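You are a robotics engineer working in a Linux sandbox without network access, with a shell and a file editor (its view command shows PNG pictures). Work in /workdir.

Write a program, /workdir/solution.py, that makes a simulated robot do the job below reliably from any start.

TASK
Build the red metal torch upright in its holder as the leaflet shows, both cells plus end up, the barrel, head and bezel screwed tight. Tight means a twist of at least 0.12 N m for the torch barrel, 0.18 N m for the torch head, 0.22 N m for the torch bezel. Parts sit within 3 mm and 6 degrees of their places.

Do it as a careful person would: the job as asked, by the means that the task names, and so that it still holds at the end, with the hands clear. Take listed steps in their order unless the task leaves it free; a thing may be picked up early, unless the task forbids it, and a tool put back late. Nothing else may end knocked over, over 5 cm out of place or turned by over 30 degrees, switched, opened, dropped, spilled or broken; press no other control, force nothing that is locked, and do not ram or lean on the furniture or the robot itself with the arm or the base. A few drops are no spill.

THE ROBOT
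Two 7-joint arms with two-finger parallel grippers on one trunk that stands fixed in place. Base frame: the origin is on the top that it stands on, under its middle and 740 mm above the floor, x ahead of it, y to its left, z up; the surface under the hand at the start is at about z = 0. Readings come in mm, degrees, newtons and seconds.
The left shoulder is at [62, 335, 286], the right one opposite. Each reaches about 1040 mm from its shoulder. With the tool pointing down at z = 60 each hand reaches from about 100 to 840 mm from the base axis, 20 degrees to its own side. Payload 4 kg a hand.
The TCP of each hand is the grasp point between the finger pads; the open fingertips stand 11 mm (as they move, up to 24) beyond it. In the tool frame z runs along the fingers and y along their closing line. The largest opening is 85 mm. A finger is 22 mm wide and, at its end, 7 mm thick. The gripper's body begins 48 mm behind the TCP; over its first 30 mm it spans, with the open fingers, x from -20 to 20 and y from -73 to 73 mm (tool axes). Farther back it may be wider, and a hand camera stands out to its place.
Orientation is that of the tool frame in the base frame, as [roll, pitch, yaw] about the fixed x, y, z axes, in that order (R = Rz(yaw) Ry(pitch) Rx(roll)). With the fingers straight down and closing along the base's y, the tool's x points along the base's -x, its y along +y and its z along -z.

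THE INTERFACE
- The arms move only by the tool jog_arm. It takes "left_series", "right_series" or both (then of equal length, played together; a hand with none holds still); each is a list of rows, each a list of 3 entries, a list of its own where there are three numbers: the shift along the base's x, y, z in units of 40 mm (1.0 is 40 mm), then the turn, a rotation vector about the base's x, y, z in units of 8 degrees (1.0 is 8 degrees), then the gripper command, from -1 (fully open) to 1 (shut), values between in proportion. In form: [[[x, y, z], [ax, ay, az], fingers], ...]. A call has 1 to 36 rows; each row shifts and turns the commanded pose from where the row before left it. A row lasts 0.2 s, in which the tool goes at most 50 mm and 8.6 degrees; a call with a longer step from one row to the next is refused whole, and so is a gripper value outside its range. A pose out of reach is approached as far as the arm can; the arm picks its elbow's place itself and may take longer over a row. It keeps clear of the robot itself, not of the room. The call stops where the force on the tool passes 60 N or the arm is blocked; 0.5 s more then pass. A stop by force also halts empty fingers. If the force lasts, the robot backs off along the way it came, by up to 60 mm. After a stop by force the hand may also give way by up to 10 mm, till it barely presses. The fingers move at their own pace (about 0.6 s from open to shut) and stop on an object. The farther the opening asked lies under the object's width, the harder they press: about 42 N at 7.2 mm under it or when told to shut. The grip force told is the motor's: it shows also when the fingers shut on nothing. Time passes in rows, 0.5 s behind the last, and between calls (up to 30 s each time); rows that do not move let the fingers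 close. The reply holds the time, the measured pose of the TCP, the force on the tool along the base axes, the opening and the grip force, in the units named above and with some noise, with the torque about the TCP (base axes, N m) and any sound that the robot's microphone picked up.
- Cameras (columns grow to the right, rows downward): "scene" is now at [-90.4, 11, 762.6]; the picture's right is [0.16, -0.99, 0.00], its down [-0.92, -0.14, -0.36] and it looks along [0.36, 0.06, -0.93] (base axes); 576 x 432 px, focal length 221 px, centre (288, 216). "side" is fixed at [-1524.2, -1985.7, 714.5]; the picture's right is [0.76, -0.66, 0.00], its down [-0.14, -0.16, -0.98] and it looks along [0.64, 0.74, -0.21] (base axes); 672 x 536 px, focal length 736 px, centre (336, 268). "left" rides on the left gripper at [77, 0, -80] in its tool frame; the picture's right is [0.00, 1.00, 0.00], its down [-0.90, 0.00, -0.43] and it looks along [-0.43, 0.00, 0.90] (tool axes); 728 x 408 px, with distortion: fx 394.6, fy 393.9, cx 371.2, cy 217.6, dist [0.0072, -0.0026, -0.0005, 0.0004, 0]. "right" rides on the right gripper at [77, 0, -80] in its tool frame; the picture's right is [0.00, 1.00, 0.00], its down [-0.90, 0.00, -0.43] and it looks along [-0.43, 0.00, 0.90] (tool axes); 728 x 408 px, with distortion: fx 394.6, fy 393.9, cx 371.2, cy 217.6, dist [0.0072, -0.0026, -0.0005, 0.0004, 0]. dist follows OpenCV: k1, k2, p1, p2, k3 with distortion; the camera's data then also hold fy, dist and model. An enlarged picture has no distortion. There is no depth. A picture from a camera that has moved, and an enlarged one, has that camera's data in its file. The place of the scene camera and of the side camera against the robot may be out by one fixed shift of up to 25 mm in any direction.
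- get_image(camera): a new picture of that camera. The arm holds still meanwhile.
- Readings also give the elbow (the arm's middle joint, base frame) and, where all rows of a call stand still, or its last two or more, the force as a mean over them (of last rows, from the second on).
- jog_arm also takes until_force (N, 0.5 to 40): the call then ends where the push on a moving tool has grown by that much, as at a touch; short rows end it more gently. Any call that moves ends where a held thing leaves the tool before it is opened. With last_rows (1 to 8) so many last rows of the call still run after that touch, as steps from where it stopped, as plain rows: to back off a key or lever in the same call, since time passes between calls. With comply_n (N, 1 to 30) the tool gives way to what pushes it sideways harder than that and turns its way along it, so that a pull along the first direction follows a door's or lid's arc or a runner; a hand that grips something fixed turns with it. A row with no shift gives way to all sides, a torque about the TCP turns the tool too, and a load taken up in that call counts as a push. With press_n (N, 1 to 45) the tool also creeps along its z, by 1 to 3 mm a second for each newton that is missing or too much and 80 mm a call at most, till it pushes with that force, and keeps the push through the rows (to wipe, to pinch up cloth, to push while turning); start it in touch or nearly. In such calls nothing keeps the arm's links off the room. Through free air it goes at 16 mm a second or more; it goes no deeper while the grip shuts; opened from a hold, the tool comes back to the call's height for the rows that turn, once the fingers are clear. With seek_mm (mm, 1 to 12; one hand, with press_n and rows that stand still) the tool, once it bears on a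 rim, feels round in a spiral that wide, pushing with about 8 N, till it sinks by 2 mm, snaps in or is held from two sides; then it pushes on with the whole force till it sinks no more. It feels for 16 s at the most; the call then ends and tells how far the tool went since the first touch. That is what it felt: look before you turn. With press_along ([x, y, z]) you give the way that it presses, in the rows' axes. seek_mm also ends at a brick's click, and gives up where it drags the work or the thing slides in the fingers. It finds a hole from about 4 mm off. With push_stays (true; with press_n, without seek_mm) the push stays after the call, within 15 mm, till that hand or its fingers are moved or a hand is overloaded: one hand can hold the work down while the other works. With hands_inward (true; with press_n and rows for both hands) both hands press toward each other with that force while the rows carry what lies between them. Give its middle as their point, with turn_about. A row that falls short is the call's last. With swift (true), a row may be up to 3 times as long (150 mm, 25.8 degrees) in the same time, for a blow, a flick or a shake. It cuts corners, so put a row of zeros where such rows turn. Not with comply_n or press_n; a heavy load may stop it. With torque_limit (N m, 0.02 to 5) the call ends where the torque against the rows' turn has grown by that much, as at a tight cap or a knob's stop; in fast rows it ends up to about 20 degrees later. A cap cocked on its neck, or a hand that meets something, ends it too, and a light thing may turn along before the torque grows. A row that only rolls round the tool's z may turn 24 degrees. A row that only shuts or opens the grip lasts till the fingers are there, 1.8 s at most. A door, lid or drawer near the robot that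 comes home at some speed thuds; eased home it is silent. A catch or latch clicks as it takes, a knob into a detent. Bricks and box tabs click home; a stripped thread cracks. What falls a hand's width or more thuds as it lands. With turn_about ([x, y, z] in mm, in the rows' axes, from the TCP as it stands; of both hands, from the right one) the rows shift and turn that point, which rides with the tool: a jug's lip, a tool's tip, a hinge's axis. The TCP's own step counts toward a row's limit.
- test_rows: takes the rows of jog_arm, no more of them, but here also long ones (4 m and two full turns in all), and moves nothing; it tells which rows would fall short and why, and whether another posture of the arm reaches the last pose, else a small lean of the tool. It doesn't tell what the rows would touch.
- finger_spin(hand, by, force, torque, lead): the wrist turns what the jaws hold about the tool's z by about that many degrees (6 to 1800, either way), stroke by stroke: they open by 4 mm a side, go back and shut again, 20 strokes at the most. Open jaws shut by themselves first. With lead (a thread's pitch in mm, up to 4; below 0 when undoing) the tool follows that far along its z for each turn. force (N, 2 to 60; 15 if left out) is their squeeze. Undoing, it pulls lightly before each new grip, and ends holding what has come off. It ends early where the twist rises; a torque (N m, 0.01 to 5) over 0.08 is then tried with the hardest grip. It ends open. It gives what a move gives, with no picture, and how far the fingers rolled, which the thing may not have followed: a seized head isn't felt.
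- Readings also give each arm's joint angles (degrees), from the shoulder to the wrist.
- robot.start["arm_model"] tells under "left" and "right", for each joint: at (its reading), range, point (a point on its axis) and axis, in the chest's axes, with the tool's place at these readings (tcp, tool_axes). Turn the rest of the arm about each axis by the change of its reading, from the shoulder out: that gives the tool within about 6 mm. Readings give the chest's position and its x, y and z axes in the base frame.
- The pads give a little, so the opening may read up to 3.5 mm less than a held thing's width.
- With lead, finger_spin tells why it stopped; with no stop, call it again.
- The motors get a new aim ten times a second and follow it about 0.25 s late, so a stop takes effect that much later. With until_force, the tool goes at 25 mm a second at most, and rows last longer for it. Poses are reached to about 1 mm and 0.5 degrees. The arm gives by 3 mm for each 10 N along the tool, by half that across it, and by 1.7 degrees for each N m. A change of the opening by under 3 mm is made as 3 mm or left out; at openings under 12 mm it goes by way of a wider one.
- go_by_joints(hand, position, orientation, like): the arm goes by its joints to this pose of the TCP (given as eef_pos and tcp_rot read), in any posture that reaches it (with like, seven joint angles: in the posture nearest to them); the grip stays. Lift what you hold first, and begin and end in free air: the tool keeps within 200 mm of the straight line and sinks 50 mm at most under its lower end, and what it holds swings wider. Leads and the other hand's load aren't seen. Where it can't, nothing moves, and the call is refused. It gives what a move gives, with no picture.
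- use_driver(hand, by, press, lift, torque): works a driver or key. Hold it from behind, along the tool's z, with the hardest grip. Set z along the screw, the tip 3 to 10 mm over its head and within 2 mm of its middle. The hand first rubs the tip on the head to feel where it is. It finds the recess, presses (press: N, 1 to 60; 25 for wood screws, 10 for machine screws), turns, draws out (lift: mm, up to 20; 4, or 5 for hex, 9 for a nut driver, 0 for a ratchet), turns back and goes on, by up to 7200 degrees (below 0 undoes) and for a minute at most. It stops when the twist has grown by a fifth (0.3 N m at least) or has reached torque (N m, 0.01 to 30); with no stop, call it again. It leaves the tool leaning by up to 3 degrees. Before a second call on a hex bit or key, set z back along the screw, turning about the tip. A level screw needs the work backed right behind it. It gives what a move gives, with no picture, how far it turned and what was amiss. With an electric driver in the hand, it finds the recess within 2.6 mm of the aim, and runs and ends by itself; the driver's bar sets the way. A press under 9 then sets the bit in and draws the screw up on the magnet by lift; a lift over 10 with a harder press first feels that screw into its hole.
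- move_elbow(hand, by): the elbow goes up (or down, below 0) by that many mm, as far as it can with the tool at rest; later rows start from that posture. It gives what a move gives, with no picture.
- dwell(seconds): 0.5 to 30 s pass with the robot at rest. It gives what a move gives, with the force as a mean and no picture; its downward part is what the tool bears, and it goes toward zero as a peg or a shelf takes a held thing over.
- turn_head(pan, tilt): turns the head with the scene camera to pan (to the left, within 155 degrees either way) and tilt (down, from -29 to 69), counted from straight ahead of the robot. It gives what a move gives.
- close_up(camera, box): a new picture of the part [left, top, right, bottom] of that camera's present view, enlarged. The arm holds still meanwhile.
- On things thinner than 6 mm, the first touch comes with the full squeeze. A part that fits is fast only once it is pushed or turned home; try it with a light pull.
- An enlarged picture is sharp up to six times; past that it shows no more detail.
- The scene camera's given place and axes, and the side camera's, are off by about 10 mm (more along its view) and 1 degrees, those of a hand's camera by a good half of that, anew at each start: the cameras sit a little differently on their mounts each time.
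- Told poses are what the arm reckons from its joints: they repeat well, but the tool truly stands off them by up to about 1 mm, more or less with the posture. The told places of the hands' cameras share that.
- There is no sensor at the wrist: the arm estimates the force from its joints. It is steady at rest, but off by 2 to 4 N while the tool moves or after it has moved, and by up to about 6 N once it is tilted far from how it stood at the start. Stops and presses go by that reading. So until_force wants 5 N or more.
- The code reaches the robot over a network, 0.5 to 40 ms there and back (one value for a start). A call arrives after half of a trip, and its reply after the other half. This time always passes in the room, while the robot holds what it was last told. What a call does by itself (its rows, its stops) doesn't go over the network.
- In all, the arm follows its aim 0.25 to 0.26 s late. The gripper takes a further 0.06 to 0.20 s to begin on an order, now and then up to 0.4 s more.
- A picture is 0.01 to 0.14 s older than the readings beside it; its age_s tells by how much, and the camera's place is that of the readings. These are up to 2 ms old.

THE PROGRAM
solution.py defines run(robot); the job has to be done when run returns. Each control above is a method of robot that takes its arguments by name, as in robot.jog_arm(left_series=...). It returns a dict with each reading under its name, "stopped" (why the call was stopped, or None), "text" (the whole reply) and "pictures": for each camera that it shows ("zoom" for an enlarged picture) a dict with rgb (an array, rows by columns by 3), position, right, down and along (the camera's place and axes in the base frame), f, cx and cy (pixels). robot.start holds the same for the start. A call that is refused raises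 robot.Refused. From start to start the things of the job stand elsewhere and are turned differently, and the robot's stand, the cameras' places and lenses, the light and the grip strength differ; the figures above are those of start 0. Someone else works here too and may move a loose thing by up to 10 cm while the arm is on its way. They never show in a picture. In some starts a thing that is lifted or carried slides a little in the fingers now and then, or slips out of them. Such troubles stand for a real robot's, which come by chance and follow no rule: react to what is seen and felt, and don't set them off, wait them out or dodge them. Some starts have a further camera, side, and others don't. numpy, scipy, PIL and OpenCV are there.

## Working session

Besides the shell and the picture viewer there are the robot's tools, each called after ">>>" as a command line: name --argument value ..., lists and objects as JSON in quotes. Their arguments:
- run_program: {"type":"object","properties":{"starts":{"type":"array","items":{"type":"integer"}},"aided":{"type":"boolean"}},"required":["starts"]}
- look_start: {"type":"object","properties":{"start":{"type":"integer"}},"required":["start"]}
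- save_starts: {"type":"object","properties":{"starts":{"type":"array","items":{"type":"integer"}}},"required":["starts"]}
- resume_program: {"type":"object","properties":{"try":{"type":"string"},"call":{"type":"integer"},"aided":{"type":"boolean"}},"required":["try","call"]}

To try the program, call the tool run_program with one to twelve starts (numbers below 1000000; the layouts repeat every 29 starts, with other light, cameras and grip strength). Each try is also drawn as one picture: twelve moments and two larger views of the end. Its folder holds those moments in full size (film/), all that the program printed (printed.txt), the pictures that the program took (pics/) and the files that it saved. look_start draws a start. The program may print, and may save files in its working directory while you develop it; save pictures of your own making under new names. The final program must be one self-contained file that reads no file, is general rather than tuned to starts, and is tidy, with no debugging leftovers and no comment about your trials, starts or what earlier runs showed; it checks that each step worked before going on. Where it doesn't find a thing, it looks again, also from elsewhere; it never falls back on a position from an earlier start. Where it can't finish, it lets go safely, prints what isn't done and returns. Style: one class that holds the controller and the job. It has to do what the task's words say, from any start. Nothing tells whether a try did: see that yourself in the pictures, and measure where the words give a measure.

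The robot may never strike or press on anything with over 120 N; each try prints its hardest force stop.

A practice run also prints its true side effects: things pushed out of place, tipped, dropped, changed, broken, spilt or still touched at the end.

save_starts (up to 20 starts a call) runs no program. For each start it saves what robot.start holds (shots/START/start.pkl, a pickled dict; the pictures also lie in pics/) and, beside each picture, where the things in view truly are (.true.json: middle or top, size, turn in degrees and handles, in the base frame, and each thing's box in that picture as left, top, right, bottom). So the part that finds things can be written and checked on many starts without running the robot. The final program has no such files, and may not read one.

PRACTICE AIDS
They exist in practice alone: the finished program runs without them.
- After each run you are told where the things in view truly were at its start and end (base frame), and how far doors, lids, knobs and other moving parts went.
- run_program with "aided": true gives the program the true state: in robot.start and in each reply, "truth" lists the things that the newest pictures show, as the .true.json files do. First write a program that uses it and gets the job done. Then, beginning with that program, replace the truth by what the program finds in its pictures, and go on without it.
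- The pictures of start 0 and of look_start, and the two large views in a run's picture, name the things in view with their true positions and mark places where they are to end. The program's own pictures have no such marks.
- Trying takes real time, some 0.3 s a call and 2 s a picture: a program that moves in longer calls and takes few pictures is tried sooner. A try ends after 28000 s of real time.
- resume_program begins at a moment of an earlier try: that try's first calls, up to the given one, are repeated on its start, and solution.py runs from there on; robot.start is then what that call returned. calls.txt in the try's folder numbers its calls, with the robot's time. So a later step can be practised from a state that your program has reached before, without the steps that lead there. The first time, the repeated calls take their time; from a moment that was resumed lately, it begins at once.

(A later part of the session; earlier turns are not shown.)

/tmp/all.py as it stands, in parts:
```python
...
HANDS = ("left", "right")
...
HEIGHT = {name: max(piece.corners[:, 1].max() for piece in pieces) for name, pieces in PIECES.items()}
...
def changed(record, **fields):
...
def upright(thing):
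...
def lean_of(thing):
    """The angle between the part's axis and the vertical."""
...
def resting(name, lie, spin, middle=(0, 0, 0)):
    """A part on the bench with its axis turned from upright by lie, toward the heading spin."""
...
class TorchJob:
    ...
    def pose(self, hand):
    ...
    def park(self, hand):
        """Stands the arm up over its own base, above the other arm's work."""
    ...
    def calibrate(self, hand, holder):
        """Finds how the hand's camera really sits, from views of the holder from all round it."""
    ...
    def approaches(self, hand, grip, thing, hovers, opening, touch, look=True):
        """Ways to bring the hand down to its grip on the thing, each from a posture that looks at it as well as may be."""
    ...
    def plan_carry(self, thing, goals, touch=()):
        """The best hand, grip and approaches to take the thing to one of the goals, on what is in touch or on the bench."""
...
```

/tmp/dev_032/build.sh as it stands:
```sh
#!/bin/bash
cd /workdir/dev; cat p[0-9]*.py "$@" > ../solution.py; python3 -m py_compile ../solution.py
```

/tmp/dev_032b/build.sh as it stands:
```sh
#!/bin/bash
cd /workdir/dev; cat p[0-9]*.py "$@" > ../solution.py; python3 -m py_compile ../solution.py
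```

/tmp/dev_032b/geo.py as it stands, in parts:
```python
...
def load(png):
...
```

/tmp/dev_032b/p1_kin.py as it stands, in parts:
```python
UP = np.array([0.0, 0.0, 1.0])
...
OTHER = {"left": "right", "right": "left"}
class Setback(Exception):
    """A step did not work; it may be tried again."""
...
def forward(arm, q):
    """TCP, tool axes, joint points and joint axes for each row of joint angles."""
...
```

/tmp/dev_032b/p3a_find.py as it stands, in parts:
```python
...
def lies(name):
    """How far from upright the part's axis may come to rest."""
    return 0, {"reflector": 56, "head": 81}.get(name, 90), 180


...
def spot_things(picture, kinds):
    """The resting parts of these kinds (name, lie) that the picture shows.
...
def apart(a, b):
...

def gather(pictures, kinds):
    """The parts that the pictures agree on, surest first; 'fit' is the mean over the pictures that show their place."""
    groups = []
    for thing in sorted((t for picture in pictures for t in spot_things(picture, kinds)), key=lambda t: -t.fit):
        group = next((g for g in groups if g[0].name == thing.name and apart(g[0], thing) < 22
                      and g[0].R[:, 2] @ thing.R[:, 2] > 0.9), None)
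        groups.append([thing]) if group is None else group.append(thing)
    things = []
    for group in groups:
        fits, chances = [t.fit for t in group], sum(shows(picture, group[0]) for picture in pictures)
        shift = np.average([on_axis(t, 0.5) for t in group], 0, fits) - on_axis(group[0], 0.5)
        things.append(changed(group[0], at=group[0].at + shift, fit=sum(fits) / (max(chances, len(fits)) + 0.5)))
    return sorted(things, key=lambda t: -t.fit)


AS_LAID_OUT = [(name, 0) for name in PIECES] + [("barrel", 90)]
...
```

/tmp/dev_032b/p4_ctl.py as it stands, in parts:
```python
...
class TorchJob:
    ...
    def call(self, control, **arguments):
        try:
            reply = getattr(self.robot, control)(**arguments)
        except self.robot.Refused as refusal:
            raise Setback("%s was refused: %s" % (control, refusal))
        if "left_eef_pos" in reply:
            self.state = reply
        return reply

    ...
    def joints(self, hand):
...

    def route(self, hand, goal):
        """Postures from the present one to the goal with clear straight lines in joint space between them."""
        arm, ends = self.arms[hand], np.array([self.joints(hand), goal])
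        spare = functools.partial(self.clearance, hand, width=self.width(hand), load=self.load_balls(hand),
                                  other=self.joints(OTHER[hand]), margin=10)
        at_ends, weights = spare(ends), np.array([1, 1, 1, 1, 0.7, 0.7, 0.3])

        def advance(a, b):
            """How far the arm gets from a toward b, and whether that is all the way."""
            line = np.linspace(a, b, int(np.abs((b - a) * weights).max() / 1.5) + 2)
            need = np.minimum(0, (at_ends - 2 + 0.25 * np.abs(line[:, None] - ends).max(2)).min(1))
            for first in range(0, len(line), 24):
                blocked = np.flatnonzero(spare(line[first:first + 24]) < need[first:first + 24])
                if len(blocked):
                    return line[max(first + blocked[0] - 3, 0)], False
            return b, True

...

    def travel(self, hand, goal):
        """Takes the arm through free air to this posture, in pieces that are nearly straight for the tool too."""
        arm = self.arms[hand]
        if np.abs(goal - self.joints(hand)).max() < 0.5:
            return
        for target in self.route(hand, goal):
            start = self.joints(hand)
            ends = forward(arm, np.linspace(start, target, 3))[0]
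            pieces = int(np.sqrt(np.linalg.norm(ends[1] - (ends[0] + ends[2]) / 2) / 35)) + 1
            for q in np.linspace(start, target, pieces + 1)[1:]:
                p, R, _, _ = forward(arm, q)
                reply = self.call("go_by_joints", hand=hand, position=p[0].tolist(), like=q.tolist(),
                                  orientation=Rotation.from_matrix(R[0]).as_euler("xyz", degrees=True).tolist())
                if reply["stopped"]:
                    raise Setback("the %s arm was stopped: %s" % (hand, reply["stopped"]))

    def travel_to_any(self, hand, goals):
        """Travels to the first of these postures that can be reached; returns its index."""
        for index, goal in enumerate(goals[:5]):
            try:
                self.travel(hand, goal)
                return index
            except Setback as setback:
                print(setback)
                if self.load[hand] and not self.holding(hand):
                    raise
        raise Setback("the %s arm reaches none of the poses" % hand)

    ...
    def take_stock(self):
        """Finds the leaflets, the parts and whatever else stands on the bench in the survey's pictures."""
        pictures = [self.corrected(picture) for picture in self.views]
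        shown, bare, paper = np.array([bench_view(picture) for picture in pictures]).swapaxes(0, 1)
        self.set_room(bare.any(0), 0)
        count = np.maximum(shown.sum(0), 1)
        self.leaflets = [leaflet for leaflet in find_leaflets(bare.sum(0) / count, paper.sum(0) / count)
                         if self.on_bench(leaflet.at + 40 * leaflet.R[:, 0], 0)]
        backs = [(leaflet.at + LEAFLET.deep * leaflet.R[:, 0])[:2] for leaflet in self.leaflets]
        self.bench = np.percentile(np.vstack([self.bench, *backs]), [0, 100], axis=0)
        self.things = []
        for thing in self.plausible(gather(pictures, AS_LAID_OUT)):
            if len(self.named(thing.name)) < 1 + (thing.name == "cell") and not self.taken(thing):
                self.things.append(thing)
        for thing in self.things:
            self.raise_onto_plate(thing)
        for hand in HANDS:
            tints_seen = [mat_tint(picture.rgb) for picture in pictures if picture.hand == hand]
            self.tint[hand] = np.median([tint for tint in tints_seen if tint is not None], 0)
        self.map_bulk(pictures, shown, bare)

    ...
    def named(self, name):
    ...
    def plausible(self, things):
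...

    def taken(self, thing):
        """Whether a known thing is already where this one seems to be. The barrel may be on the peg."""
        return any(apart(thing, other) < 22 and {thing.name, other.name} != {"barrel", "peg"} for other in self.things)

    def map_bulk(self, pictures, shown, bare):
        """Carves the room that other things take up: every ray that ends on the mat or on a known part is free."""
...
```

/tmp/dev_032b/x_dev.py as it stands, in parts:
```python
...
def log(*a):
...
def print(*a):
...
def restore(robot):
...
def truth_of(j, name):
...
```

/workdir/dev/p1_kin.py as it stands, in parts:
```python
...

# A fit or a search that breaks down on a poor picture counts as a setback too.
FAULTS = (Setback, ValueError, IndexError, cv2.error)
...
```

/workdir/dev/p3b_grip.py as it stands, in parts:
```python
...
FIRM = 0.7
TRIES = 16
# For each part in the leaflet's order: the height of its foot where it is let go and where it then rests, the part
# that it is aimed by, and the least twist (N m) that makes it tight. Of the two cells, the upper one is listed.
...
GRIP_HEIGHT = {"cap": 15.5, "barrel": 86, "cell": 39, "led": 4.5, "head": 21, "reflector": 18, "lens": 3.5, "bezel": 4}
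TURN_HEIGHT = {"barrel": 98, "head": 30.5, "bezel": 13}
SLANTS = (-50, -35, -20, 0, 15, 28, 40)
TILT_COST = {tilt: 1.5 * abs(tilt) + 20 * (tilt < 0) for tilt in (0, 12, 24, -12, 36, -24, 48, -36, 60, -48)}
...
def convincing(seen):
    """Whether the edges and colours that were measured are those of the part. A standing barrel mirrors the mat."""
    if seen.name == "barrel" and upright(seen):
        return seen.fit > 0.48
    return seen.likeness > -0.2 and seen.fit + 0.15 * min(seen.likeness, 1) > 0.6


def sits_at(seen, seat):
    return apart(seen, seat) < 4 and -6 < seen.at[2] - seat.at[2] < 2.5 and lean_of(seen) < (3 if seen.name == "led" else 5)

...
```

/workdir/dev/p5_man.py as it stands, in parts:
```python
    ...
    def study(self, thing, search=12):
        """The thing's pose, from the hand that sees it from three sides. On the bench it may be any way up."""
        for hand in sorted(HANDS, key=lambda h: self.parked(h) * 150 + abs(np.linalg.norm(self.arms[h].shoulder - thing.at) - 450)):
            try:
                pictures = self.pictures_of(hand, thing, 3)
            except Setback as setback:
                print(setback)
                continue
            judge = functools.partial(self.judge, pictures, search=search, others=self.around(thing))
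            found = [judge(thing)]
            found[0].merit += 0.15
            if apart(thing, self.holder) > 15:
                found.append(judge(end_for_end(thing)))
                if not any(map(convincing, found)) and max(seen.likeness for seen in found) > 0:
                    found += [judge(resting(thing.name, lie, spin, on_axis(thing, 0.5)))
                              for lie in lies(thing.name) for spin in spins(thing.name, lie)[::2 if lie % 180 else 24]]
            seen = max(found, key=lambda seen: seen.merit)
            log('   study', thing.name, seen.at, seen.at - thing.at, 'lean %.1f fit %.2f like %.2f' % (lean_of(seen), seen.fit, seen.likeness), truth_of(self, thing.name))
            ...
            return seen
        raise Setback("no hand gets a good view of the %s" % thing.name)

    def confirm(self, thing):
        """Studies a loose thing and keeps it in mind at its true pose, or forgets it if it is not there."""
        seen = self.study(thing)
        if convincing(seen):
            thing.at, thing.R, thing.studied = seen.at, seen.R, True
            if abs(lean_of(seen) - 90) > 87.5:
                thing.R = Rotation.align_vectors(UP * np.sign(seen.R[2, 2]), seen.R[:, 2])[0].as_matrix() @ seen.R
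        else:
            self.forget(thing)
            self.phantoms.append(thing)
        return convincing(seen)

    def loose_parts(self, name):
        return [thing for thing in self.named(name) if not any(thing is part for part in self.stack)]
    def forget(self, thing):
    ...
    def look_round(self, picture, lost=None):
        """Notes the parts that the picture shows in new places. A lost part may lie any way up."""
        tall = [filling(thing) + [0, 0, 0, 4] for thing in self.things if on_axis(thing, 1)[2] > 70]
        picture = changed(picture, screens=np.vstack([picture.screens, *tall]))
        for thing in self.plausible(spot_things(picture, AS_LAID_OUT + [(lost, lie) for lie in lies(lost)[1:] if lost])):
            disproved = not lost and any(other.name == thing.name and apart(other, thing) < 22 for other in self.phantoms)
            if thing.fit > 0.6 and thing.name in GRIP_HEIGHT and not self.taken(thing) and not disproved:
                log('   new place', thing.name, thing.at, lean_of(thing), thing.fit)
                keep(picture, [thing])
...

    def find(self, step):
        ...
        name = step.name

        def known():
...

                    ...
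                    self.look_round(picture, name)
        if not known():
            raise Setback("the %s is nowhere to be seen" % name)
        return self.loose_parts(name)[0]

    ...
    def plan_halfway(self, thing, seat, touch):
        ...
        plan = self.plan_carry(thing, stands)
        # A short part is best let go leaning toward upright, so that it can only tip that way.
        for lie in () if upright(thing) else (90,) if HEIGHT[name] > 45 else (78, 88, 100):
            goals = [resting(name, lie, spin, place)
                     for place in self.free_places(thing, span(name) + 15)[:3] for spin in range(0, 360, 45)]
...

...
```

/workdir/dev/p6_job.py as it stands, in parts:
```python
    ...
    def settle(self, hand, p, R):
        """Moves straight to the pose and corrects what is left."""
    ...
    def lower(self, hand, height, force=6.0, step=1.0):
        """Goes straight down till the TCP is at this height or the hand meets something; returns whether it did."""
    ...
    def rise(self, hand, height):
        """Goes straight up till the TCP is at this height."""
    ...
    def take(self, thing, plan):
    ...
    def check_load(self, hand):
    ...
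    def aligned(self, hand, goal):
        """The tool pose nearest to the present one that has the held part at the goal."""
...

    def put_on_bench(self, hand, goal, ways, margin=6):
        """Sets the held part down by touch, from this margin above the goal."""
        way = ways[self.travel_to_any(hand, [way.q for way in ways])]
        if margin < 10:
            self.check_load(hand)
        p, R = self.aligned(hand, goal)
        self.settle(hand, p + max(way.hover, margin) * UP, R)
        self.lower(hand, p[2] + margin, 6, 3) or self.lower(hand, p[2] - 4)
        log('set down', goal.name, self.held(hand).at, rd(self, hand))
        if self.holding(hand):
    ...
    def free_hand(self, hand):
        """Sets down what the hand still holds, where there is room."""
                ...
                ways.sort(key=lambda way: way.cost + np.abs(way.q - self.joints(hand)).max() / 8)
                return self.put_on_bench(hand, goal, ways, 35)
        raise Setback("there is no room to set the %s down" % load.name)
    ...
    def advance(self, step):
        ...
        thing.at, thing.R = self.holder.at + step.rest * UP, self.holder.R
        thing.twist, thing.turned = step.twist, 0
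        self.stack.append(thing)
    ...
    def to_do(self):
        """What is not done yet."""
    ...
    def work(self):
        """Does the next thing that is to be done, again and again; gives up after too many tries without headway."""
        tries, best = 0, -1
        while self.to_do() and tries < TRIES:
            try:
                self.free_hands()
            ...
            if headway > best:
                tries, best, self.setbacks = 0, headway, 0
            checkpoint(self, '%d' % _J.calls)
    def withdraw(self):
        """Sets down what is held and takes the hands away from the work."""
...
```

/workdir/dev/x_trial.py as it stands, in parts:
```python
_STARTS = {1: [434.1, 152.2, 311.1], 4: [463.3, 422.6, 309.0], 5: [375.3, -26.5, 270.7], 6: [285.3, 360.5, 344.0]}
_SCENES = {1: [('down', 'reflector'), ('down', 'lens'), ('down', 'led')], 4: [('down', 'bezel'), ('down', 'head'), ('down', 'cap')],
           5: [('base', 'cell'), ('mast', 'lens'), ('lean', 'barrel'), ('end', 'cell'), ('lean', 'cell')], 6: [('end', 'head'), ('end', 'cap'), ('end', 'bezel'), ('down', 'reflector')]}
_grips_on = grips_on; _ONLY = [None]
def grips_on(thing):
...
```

>>> run_program --starts '[4]' --aided true

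```text
start 4: the program ran to its end; ended at 118 s after 33 calls; force stops 0; side effects: none; picture: runs/034_start4/film.png
truly, at the start (base frame, mm): tail cap middle [209.0, 331.0, 16.0], turned -39.0 degrees; round cell middle [52.0, 131.0, 25.0], turned -60.0 degrees; round cell middle [245.0, 275.0, 25.0], turned -6.0 degrees; led holder middle [-39.0, -233.0, 7.0], turned -169.0 degrees; wide reflector middle [222.0, -237.0, 12.0], turned 35.0 degrees; round lens middle [300.0, -219.0, 5.0], turned 14.0 degrees; torch barrel middle [265.0, 162.0, 16.0], turned -96.0 degrees; torch head middle [226.0, 85.0, 21.0], turned 23.0 degrees; torch bezel middle [216.0, -20.0, 10.0], turned 5.0 degrees; leaflet middle [453.0, 17.0, 133.0], turned -89.0 degrees; reflector carton middle [485.0, 365.0, 60.0], turned -88.0 degrees; lens carton middle [490.0, -320.0, 45.0], turned -93.0 degrees; barrel peg middle [196.0, 192.0, 14.0], turned -67.0 degrees
truly, at the end (base frame, mm): tail cap middle [209.0, 331.0, 16.0], turned -39.0 degrees; round cell middle [52.0, 131.0, 25.0], turned -60.0 degrees; round cell middle [245.0, 275.0, 25.0], turned -6.0 degrees; led holder middle [-39.0, -233.0, 7.0], turned -169.0 degrees; wide reflector middle [222.0, -237.0, 12.0], turned 35.0 degrees; round lens middle [300.0, -219.0, 5.0], turned 14.0 degrees; torch barrel middle [265.0, 162.0, 16.0], turned -96.0 degrees; torch head middle [226.0, 85.0, 21.0], turned 23.0 degrees; torch bezel middle [216.0, -20.0, 10.0], turned 5.0 degrees; leaflet middle [453.0, 17.0, 133.0], turned -89.0 degrees; barrel peg middle [196.0, 192.0, 14.0], turned -67.0 degrees; lens carton middle [490.0, -320.0, 45.0], turned -93.0 degrees
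```

```bash
cd /workdir/runs; cat $(ls -d * | tail -1)/log.txt | cut -c1-400
```

```text
[530 31] share 1 ok 8.3s err 0.6
[534 42] back ['ok 2.6s err 0.2', 'ok 2.6s err 1.0', 'ok 2.6s err 0.2', 'ok 2.6s err 0.7']
[536 50] share 1 ok 8.1s err 0.5
[540 61] back ['ok 2.6s err 0.2', 'ok 2.6s err 0.8', 'ok 2.5s err 1.3', 'ok 2.6s err 0.2']
[541 69] share 1 ok 8.6s err 1.4
[545 80] back ['ok 2.6s err 0.4', 'ok 2.7s err 1.0', 'ok 2.7s err 0.5', 'ok 2.7s err 0.7']
[547 90] share 1 ok 8.9s err 2.3
[551 101] back ['ok 2.8s err 1.3', 'ok 2.8s err 0.2', 'ok 2.7s err 0.2', 'ok 2.9s err 0.3']
[552 108] share 1 ok 7.7s err 0.3
[556 118] back ['ok 2.5s err 1.8', 'ok 2.5s err 0.8', 'ok 2.4s err 1.9', 'ok 2.5s err 1.1']
```

```bash
cd /workdir/runs; for f in 029_start66 029_start70 029_start73 029_start84 029_start95 030_start87 030_start89 030_start97 032_start111 032_start124 033_start5 033_start6; do echo == $f; awk '/ plan | strokes |gripped|set down|lowered|checkpoint|study/ {last=$0} /refused/ {print substr($1,2) " after: " substr(last,1,110)}' $f/log.txt; done
```

```text
== 029_start66
344 after: [339 634] gripped cell p [287.9 429.4  66.2] F [0.4 0.1 0.4] T [ 0.    0.   -0.07] w 26.0 g 37.4
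== 029_start70
354 after: [349 646] gripped cell p [212.3 661.   66. ] F [-1.2  0.   1. ] T [-0.03 -0.13 -0.08] w 25.8 g 36.3
391 after: [386 691] gripped cell p [121.2 662.4  66.1] F [0.  1.  2.3] T [-0.07 -0.25  0.12] w 25.5 g 36.9
== 029_start73
130 after: [126 309] gripped barrel p [170.4 103.9  33.6] F [-1.4  2.1 -0.2] T [-0.04 -0.26  0.01] w 32.0 g 44.5
131 after: [126 309] gripped barrel p [170.4 103.9  33.6] F [-1.4  2.1 -0.2] T [-0.04 -0.26  0.01] w 32.0 g 44.5
== 029_start84
355 after: [350 648] gripped cell p [183.9 594.6  66.2] F [-0.3 -2.1  0.4] T [ 0.45 -0.16 -0.15] w 25.6 g 40.8
391 after: [386 694] gripped cell p [ 69.1 589.9  66.3] F [ 2.  -1.6  2.2] T [ 0.73  0.07 -0.13] w 26.0 g 40.8
== 029_start95
356 after: [351 622] gripped cell p [288.7 429.8  65.9] F [-1.  -0.2 -0.3] T [ 0.03 -0.01 -0.11] w 26.0 g 36.6
392 after: [387 668] gripped cell p [ 32.5 621.7  66.3] F [-0.4  0.8 -1. ] T [-0.22  0.18  0.17] w 25.5 g 37.3
599 after: [596 1032] checkpoint 596
== 030_start87
1195 after: [1189 2628] checkpoint 1189
== 030_start89
137 after: [133 332] gripped cap p [ 134.3 -155.8   28.8] F [-0.1 -2.  -1.4] T [ 0.45  0.03 -0.32] w 36.7 g 21.4
772 after: [767 1353] gripped led p [ 134.5 -158.7   29.8] F [-1.  -1.2 -1. ] T [ 0.12 -0.22 -0.23] w 28.8 g 21.9
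773 after: [767 1353] gripped led p [ 134.5 -158.7   29.8] F [-1.  -1.2 -1. ] T [ 0.12 -0.22 -0.23] w 28.8 g 21.9
839 after: [835 1447] gripped head p [ 280.8 -331.8   44.2] F [ 1.4 -1.9  1.3] T [ 0.49  0.11 -0.12] w 46.4 g 22.0
840 after: [835 1447] gripped head p [ 280.8 -331.8   44.2] F [ 1.4 -1.9  1.3] T [ 0.49  0.11 -0.12] w 46.4 g 22.0
1097 after: [1089 1864] gripped reflector p [181.6  76.6  41.2] F [-1.7 -2.2 -2.2] T [ 0.13 -0.18  0.36] w 42.8 g 20.9
== 030_start97
90 after: [80 215] gripped cap p [ 182.9 -156.4   42.1] F [ 2.1  0.5 -1.3] T [0.21 0.57 0.25] w 32.0 g 23.0
== 032_start111
40 after: 
== 032_start124
356 after: [351 663] gripped cell p [288.2 429.5  65.9] F [ 0.3 -1.4  2.3] T [-0.02 -0.3   0.12] w 25.9 g 33.5
392 after: [387 708] gripped cell p [ 33.2 620.4  66.3] F [ 0.7 -0.6  0.4] T [0.04 0.06 0.11] w 25.7 g 34.4
== 033_start5
559 after: [555 1140] gripped cell p [ 169.3 -140.8   29.9] F [ 0.3  0.6 -0.9] T [-0.14 -0.07 -0.02] w 25.5 g 23.8
560 after: [555 1140] gripped cell p [ 169.3 -140.8   29.9] F [ 0.3  0.6 -0.9] T [-0.14 -0.07 -0.02] w 25.5 g 23.8
== 033_start6
79 after: [75 205] gripped head p [313.2  62.6  43.5] F [-1.4 -1.   1. ] T [ 0.15  0.1  -0.02] w 46.0 g 39.2
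80 after: [75 205] gripped head p [313.2  62.6  43.5] F [-1.4 -1.   1. ] T [ 0.15  0.1  -0.02] w 46.0 g 39.2
81 after: [75 205] gripped head p [313.2  62.6  43.5] F [-1.4 -1.   1. ] T [ 0.15  0.1  -0.02] w 46.0 g 39.2
```

```bash
cd /workdir/dev; mkdir -p /tmp/dev_033; cp p*.py z_final.py /tmp/dev_033/; python3 - <<'E'
import re
def sub(f,a,b):
    s=open(f).read(); assert s.count(a)==1,(f,a,s.count(a)); open(f,'w').write(s.replace(a,b))
# (a)
sub('p6_job.py','''    def put_on_bench(self, hand, goal, ways, margin=6):
        """Sets the held part down by touch, from this margin above the goal."""
        way = ways[self.travel_to_any(hand, [way.q for way in ways])]
        if margin < 10:
            self.check_load(hand)
        p, R = self.aligned(hand, goal)
        self.settle(hand, p + max(way.hover, margin) * UP, R)
        self.lower(hand, p[2] + margin, 6, 3) or self.lower(hand, p[2] - 4)
''','''    def put_on_bench(self, hand, goal, ways):
        """Sets the held part down by touch."""
        way = ways[self.travel_to_any(hand, [way.q for way in ways])]
        p, R = self.aligned(hand, goal)
        self.settle(hand, p + way.hover * UP, R)
        self.lower(hand, p[2] - 4)
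''')
sub('p6_job.py','return self.put_on_bench(hand, goal, ways, 35)','return self.put_on_bench(hand, goal, ways)')
# (b)
sub('p3b_grip.py','''    """Whether the edges and colours that were measured are those of the part. A standing barrel mirrors the mat."""
    if seen.name == "barrel" and upright(seen):
        return seen.fit > 0.48
''','''    """Whether the edges and colours that were measured are those of the part.

    A standing barrel and the reflector's outside mirror the mat, so their edges count for more."""
    if seen.name == "barrel" and upright(seen):
        return seen.fit > 0.48
    if seen.name == "reflector" and not upright(seen) and seen.fit > 0.72:
        return seen.likeness > -0.6
''')
# (c)
sub('p5_man.py','''        """Notes the parts that the picture shows in new places. A lost part may lie any way up."""''',
'''        """Notes the parts that the picture shows in new places. A lost part may lie any way up and pass for another."""''')
sub('p5_man.py','''        for thing in self.plausible(spot_things(picture, AS_LAID_OUT + [(lost, lie) for lie in lies(lost)[1:] if lost])):
            disproved = not lost and any(other.name == thing.name and apart(other, thing) < 22 for other in self.phantoms)
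            if thing.fit > 0.6 and thing.name in GRIP_HEIGHT and not self.taken(thing) and not disproved:
''','''        ways_up = [(lost, lie) for lie in lies(lost) if lost]
        sightings = spot_things(picture, AS_LAID_OUT + ways_up[1:]) + (spot_things(picture, ways_up) if lost else [])
        for thing in self.plausible(sightings):
            sought = thing.name == lost
            rivals = [other for other in self.things if not sought or other.name == lost or getattr(other, "studied", True)]
            disproved = sum(other.name == thing.name and coincide(other, thing) for other in self.phantoms) > sought
            if (thing.fit > 0.6 and thing.name in GRIP_HEIGHT and not disproved
                    and not any(coincide(thing, other) for other in rivals)):
''')
sub('p4_ctl.py','''    def taken(self, thing):
        """Whether a known thing is already where this one seems to be. The barrel may be on the peg."""
        return any(apart(thing, other) < 22 and {thing.name, other.name} != {"barrel", "peg"} for other in self.things)

''','')
sub('p4_ctl.py','''            if len(self.named(thing.name)) < 1 + (thing.name == "cell") and not self.taken(thing):
''','''            missing = len(self.named(thing.name)) < 1 + (thing.name == "cell")
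            if missing and not any(coincide(thing, other) for other in self.things):
''')
sub('p3a_find.py','''def gather(pictures, kinds):''','''def coincide(a, b):
    """Whether two things seem to be in the same place. The barrel may be on the peg."""
    return apart(a, b) < 22 and {a.name, b.name} != {"barrel", "peg"}


def gather(pictures, kinds):''')
sub('p3a_find.py','''g[0].name == thing.name and apart(g[0], thing) < 22
''','''g[0].name == thing.name and coincide(g[0], thing)
''')
sub('p5_man.py','''        seen = self.study(thing)
        if convincing(seen):
            thing.at, thing.R, thing.studied = seen.at, seen.R, True
            if abs(lean_of(seen) - 90) > 87.5:
                thing.R = Rotation.align_vectors(UP * np.sign(seen.R[2, 2]), seen.R[:, 2])[0].as_matrix() @ seen.R
        else:
            self.forget(thing)
            self.phantoms.append(thing)
        return convincing(seen)
''','''        seen = self.study(thing)
        if not convincing(seen):
            self.forget(thing)
            self.phantoms.append(thing)
            return False
        thing.at, thing.R, thing.studied = seen.at, seen.R, True
        if abs(lean_of(seen) - 90) > 87.5:
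            thing.R = Rotation.align_vectors(UP * np.sign(seen.R[2, 2]), seen.R[:, 2])[0].as_matrix() @ seen.R
        self.things = [other for other in self.things if getattr(other, "studied", True) or not coincide(other, thing)]
        return True
''')
sub('p5_man.py','''        raise Setback("no hand gets a good view of the %s" % thing.name)
''','''        print("no hand gets a good view of the %s" % thing.name)
        return changed(thing, fit=0, likeness=0)
''')
sub('p5_man.py','''        if not known():
            raise Setback(''','''        if not known():
            self.phantoms = []
            raise Setback(''')
sub('p6_job.py','''        tries, best = 0, -1
        while self.to_do() and tries < TRIES:
''','''        tries, best, since = 0, -1, self.state["clock"]
        while self.to_do() and tries < TRIES and self.state["clock"] < since + PATIENCE:
''')
sub('p6_job.py','tries, best, self.setbacks = 0, headway, 0','tries, best, since, self.setbacks = 0, headway, self.state["clock"], 0')
sub('p3b_grip.py','TRIES = 16\n','# So many tries, or seconds, without headway end the job.\nTRIES, PATIENCE = 16, 2400.0\n')
# (e)
sub('p3a_find.py','''    return 0, {"reflector": 56, "head": 81}.get(name, 90), 180''','''    return 0, *{"reflector": (56,), "head": (81,), "cap": (90, 109)}.get(name, (90,)), 180''')
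# (f)
sub('p5_man.py','''        # A short part is best let go leaning toward upright, so that it can only tip that way.
        for lie in () if upright(thing) else (90,) if HEIGHT[name] > 45 else (78, 88, 100):
''','''        for lie in () if upright(thing) else RELEASE.get(name, (90,)):
''')
sub('p3b_grip.py','SLANTS =','''# How far from upright a part is let go on its way there, best first: it then lies still or tips the right way.
RELEASE = {"cap": (90, 100), "led": (78, 88, 100), "head": (81, 90, 100), "reflector": (56, 78, 90, 100), "lens": (78, 86)}
SLANTS =''')
# (g)
sub('p1_kin.py','''# A fit or a search''','''class Refusal(Setback):
    """The robot did not take a call."""


# A fit or a search''')
sub('p4_ctl.py','raise Setback("%s was refused','raise Refusal("%s was refused')
sub('p4_ctl.py','def route(self, hand, goal):','def route(self, hand, goal, margin):')
sub('p4_ctl.py','other=self.joints(OTHER[hand]), margin=10)','other=self.joints(OTHER[hand]), margin=margin)')
sub('p4_ctl.py','at_ends - 2 + 0.25 * np.abs','at_ends - 2 + margin / 40 * np.abs')
s=open('p4_ctl.py').read()
a=s.index('    def travel(self'); b=s.index('    def travel_to_any')
s=s[:a]+'''    def glide(self, hand, goal):
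        """A straight line in joint space, in pieces that are nearly straight for the tool too."""
        arm, start = self.arms[hand], self.joints(hand)
        ends = forward(arm, np.linspace(start, goal, 3))[0]
        pieces = int(np.sqrt(np.linalg.norm(ends[1] - (ends[0] + ends[2]) / 2) / 35)) + 1
        for q in np.linspace(start, goal, pieces + 1)[1:]:
            p, R, _, _ = forward(arm, q)
            reply = self.call("go_by_joints", hand=hand, position=p[0].tolist(), like=q.tolist(),
                              orientation=Rotation.from_matrix(R[0]).as_euler("xyz", degrees=True).tolist())
            if reply["stopped"]:
                raise Setback("the %s arm was stopped: %s" % (hand, reply["stopped"]))

    def travel(self, hand, goal):
        """Takes the arm through free air to this posture; by a wider way if the robot finds one too close."""
        for margin in (10, 30, 55):
            try:
                for target in self.route(hand, goal, margin) if np.abs(goal - self.joints(hand)).max() > 0.5 else ():
                    self.glide(hand, target)
                return
            except Refusal as refusal:
                print(refusal)
        raise Setback("the %s arm is not let through" % hand)

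'''+s[b:]
open('p4_ctl.py','w').write(s)
E
grep -n "taken\|\.route(" p*.py feas*.py | head -20; grep -n "def upright\|def on_end" -A3 p*.py; python3 --version
```

```text
p2_pic.py:48:    """Where tints, taken against the mat's, are those of the mat in light or shade."""
p4_ctl.py:209:                for target in self.route(hand, goal, margin) if np.abs(goal - self.joints(hand)).max() > 0.5 else ():
p4_ctl.py:398:        taken = ~free & (np.r_[LEVELS, TALLEST] < height[..., None])
p4_ctl.py:399:        self.bulk = np.float32(ndimage.distance_transform_edt(~taken, (CELL, CELL, 2 * CELL))) - CELL
p5_man.py:8:        pictures, taken = [], []
p5_man.py:16:            alike = (sides @ np.array(taken).T).max(1) if taken else 0
p5_man.py:18:            taken.append(sides[order[self.travel_to_any(hand, q[order])]])
p3_vis.py:223:def upright(thing):
p3_vis.py-224-    return thing.R[2, 2] > 0.95
p3_vis.py-225-
p3_vis.py-226-
p3_vis.py:227:def on_end(thing):
p3_vis.py-228-    """Whether the part stands upright or upside down."""
p3_vis.py-229-    return abs(thing.R[2, 2]) > 0.95
p3_vis.py-230-
Python 3.13.15
```

```bash
cd /workdir/dev; python3 - <<'E'
def sub(f,a,b):
    s=open(f).read(); assert s.count(a)==1,(f,a,s.count(a)); open(f,'w').write(s.replace(a,b))
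sub('p6_job.py','thing.twist, thing.turned = step.twist, 0','thing.twist, thing.turned, thing.studied = step.twist, 0, True')
E
cat > /tmp/probe.py <<'E'
_Q0=[58.7, 54.9, 0., 79.9, 0.9, 90.5, 0.9]
def run(robot):
  try:
    j=restore(robot)[0]; j.state=robot.start; load=j.load['right']; head=load.origin; j.load['right']=None; j.things.append(head)
    j.things=[t for t in j.things if t.name!='bezel']+[resting('bezel',0,0,np.array([216.,-20,0]))]
    for h in HANDS: j.rise(h,j.pose(h)[0][2]+90)
    j.park('left')
    j.calibrate('right', j.holder)
    bez=j.things[-1]; plan=j.plan_carry(bez,[resting('bezel',0,0,np.array([172.,-148,0]))]); j.take(bez,plan); j.put_on_bench(plan.hand,plan.goal,plan.puts)
    for n in range(2):
        head=j.named('head')[0]
        ways=sorted(j.approaches('right',load.grip,head,(60,),61,[head]),key=lambda w:w.cost)
        j.take(head,Record(hand='right',grip=load.grip,pick=ways[0],beside=[head]))
        j.travel('right',np.array(_Q0)); log('there',j.joints('right'))
        j.free_hand('right'); log('freed',truth_of(j,'head'))
    j.withdraw()
  except Exception: log(_tb.format_exc())
E
./build.sh x_dev.py /tmp/cp.py /tmp/probe.py
```

```text
(no output)
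```

>>> run_program --starts '[4]' --aided true

```text
start 4: the program ran to its end; ended at 253 s after 116 calls; force stops 0; side effects: none; picture: runs/035_start4/film.png
truly, at the start (base frame, mm): tail cap middle [209.0, 331.0, 16.0], turned -39.0 degrees; round cell middle [52.0, 131.0, 25.0], turned -60.0 degrees; round cell middle [245.0, 275.0, 25.0], turned -6.0 degrees; led holder middle [-39.0, -233.0, 7.0], turned -169.0 degrees; wide reflector middle [222.0, -237.0, 12.0], turned 35.0 degrees; round lens middle [300.0, -219.0, 5.0], turned 14.0 degrees; torch barrel middle [265.0, 162.0, 16.0], turned -96.0 degrees; torch head middle [226.0, 85.0, 21.0], turned 23.0 degrees; torch bezel middle [216.0, -20.0, 10.0], turned 5.0 degrees; leaflet middle [453.0, 17.0, 133.0], turned -89.0 degrees; reflector carton middle [485.0, 365.0, 60.0], turned -88.0 degrees; lens carton middle [490.0, -320.0, 45.0], turned -93.0 degrees; barrel peg middle [196.0, 192.0, 14.0], turned -67.0 degrees
truly, at the end (base frame, mm): tail cap middle [209.0, 331.0, 16.0], turned -39.0 degrees; round cell middle [52.0, 131.0, 25.0], turned -60.0 degrees; round cell middle [245.0, 275.0, 25.0], turned -6.0 degrees; led holder middle [-39.0, -233.0, 7.0], turned -169.0 degrees; wide reflector middle [222.0, -237.0, 12.0], turned 35.0 degrees; round lens middle [300.0, -219.0, 5.0], turned 14.0 degrees; torch barrel middle [265.0, 162.0, 16.0], turned -96.0 degrees; torch head middle [232.0, -55.0, 21.0], turned -43.0 degrees; torch bezel middle [172.0, -148.0, 10.0], turned -10.0 degrees
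```

```bash
cd /workdir/runs; cat $(ls -d * | tail -1)/log.txt | cut -c1-200
```

```text
[537 43] cal fits [0.76 0.91 0.83 0.85 0.81]
[537 43] cal fits [0.83 0.89 0.79 0.83 0.83] [0.24 0.61 0.37 0.72 0.47]
[545 82]    measure bezel [ 0.73 -0.27  0.27] lean 0.0 fit 0.91 like 1.48
[550 90]    measure bezel [0.4  0.01 0.1 ] lean 0.0 fit 0.87 like 0.81
[555 98] gripped bezel p [217.  -20.3  25. ] F [ 1.8 -1.3 -0.2] T [-0.04  0.21  0.11] w 50.5 g 41.9
[556 98]    in hand [-0.64 -0.25  0.01] [-0.03 -0.26 -0.  ] fit 0.89 50.50
[558 100]    in hand [0.45 0.05 0.08] [ 0.04 -0.1   0.  ] fit 0.90 50.50
[563 114] set down bezel [ 172.44 -147.7    -0.51] p [ 172.4 -147.7   24.9] F [ 1.7  1.  -0.2] T [-0.14  0.15  0.19] w 50.5 g 41.6
[575 139]    measure head [0.39 0.24 0.6 ] lean 0.0 fit 0.74 like 0.68
[580 146]    measure head [ 0.08 -0.03  0.98] lean 0.0 fit 0.89 like 1.59
[585 154] gripped head p [209.4  91.9  41.5] F [ 0.7  3.6 -2.6] T [-0.07 -0.02 -0.15] w 45.1 g 41.6
[586 154]    in hand [0.92 1.2  1.43] [0.08 0.92 0.13] fit 0.89 45.10
[588 156]    in hand [ 0.06 -0.41 -0.39] [ 0.05 -0.09  0.08] fit 0.87 45.10
[590 165] there [58.6 54.7 -0.3 80.2  1.1 90.1  0.5]
[591 165] PRINT go_by_joints was refused: it found no way there; nothing moved 
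[592 165] PRINT go_by_joints was refused: it found no way there; nothing moved 
[600 189] set down head [232.   -56.08   0.03] p [232.  -39.7  41.6] F [0.2 4.9 1.2] T [0.14 0.27 0.07] w 45.1 g 42.2
[603 192] freed [([232.0, -57.0], 0.0, -42.0, 0)]
[606 194]    measure head [-0.69 -1.77  0.74] lean 0.0 fit 0.77 like 0.86
[611 197]    measure head [-0.13  0.06  0.92] lean 0.0 fit 0.94 like 1.48
[615 205] gripped head p [231.4 -41.5  42.1] F [ 1.8  4.9 -0.1] T [-0.04  0.42  0.17] w 45.1 g 41.7
[616 205]    in hand [-0.03  1.13  0.83] [0.06 0.63 0.1 ] fit 0.95 45.10
[618 206]    in hand [ 0.51 -0.05  0.33] [0.05 0.61 0.08] fit 0.86 45.10
[619 206] PRINT go_by_joints was refused: it found no way there; nothing moved 
[620 206] PRINT go_by_joints was refused: it found no way there; nothing moved 
[622 216] there [58.5 55.  -0.5 79.9  1.2 90.5  0.3]
[623 216] PRINT go_by_joints was refused: it found no way there; nothing moved 
[624 216] PRINT go_by_joints was refused: it found no way there; nothing moved 
[632 240] set down head [231.83 -56.2    0.1 ] p [232.  -39.9  41.7] F [1.7 2.7 1.9] T [ 0.41  0.44 -0.12] w 45.1 g 41.9
[635 242] freed [([232.0, -55.0], 0.0, -43.0, 0)]
```

```bash
cd /workdir/dev; python3 - <<'E'
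s=open('x_trial.py').read()
a=s.index('_SCENES ='); b=s.index('_grips_on =')
s=s[:a]+"_SCENES = {1: [('down', 'reflector'), ('down', 'cap')], 4: [('down', 'bezel'), ('down', 'head')], 5: [], 6: []}\n"+s[b:]
open('x_trial.py','w').write(s)
E
./build.sh x_dev.py x_trial.py
```

```text
(no output)
```

>>> run_program --starts '[1,4]' --aided true

```text
start 1: the program ran to its end; ended at 3136 s after 1079 calls; force stops 0; side effects: none; picture: runs/036_start1/film.png
truly, at the start (base frame, mm): tail cap middle [91.0, 189.0, 16.0], turned -10.0 degrees; round cell middle [10.0, 176.0, 25.0], turned -65.0 degrees; round cell middle [240.0, 251.0, 25.0], turned 19.0 degrees; led holder middle [12.0, -144.0, 7.0], turned -37.0 degrees; wide reflector middle [263.0, -196.0, 12.0], turned -123.0 degrees; round lens middle [130.0, -202.0, 5.0], turned 112.0 degrees; torch barrel middle [300.0, 26.0, 16.0], turned -104.0 degrees; torch head middle [205.0, -91.0, 21.0], turned -152.0 degrees; torch bezel middle [247.0, -326.0, 10.0], turned -83.0 degrees; leaflet middle [448.0, -44.0, 133.0], turned -89.0 degrees; lens carton middle [490.0, -370.0, 45.0], turned -93.0 degrees; reflector carton middle [485.0, 315.0, 60.0], turned -88.0 degrees; barrel peg middle [195.0, 130.0, 14.0], turned -90.0 degrees
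truly, at the end (base frame, mm): tail cap middle [232.0, -199.0, 16.0], turned 149.0 degrees; round cell middle [10.0, 176.0, 25.0], turned -65.0 degrees; round cell middle [240.0, 251.0, 25.0], turned 19.0 degrees; led holder middle [12.0, -144.0, 7.0], turned -37.0 degrees; wide reflector middle [216.0, 9.0, 12.0], turned -51.0 degrees; round lens middle [130.0, -202.0, 5.0], turned 112.0 degrees; torch barrel middle [300.0, 26.0, 16.0], turned -104.0 degrees; torch head middle [205.0, -91.0, 21.0], turned -152.0 degrees; torch bezel middle [247.0, -326.0, 10.0], turned -83.0 degrees

start 4: the program ran to its end; ended at 1033 s after 423 calls; force stops 0; side effects: none; picture: runs/036_start4/film.png
truly, at the start (base frame, mm): tail cap middle [209.0, 331.0, 16.0], turned -39.0 degrees; round cell middle [52.0, 131.0, 25.0], turned -60.0 degrees; round cell middle [245.0, 275.0, 25.0], turned -6.0 degrees; led holder middle [-39.0, -233.0, 7.0], turned -169.0 degrees; wide reflector middle [222.0, -237.0, 12.0], turned 35.0 degrees; round lens middle [300.0, -219.0, 5.0], turned 14.0 degrees; torch barrel middle [265.0, 162.0, 16.0], turned -96.0 degrees; torch head middle [226.0, 85.0, 21.0], turned 23.0 degrees; torch bezel middle [216.0, -20.0, 10.0], turned 5.0 degrees; leaflet middle [453.0, 17.0, 133.0], turned -89.0 degrees; reflector carton middle [485.0, 365.0, 60.0], turned -88.0 degrees; lens carton middle [490.0, -320.0, 45.0], turned -93.0 degrees; barrel peg middle [196.0, 192.0, 14.0], turned -67.0 degrees
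truly, at the end (base frame, mm): tail cap middle [209.0, 331.0, 16.0], turned -39.0 degrees; round cell middle [52.0, 131.0, 25.0], turned -60.0 degrees; round cell middle [245.0, 275.0, 25.0], turned -6.0 degrees; led holder middle [-39.0, -233.0, 7.0], turned -169.0 degrees; wide reflector middle [222.0, -237.0, 12.0], turned 35.0 degrees; round lens middle [300.0, -219.0, 5.0], turned 14.0 degrees; torch barrel middle [265.0, 162.0, 16.0], turned -96.0 degrees; torch head middle [170.0, -118.0, 21.0], turned -73.0 degrees; torch bezel middle [232.0, -8.0, 10.0], turned 172.0 degrees
```

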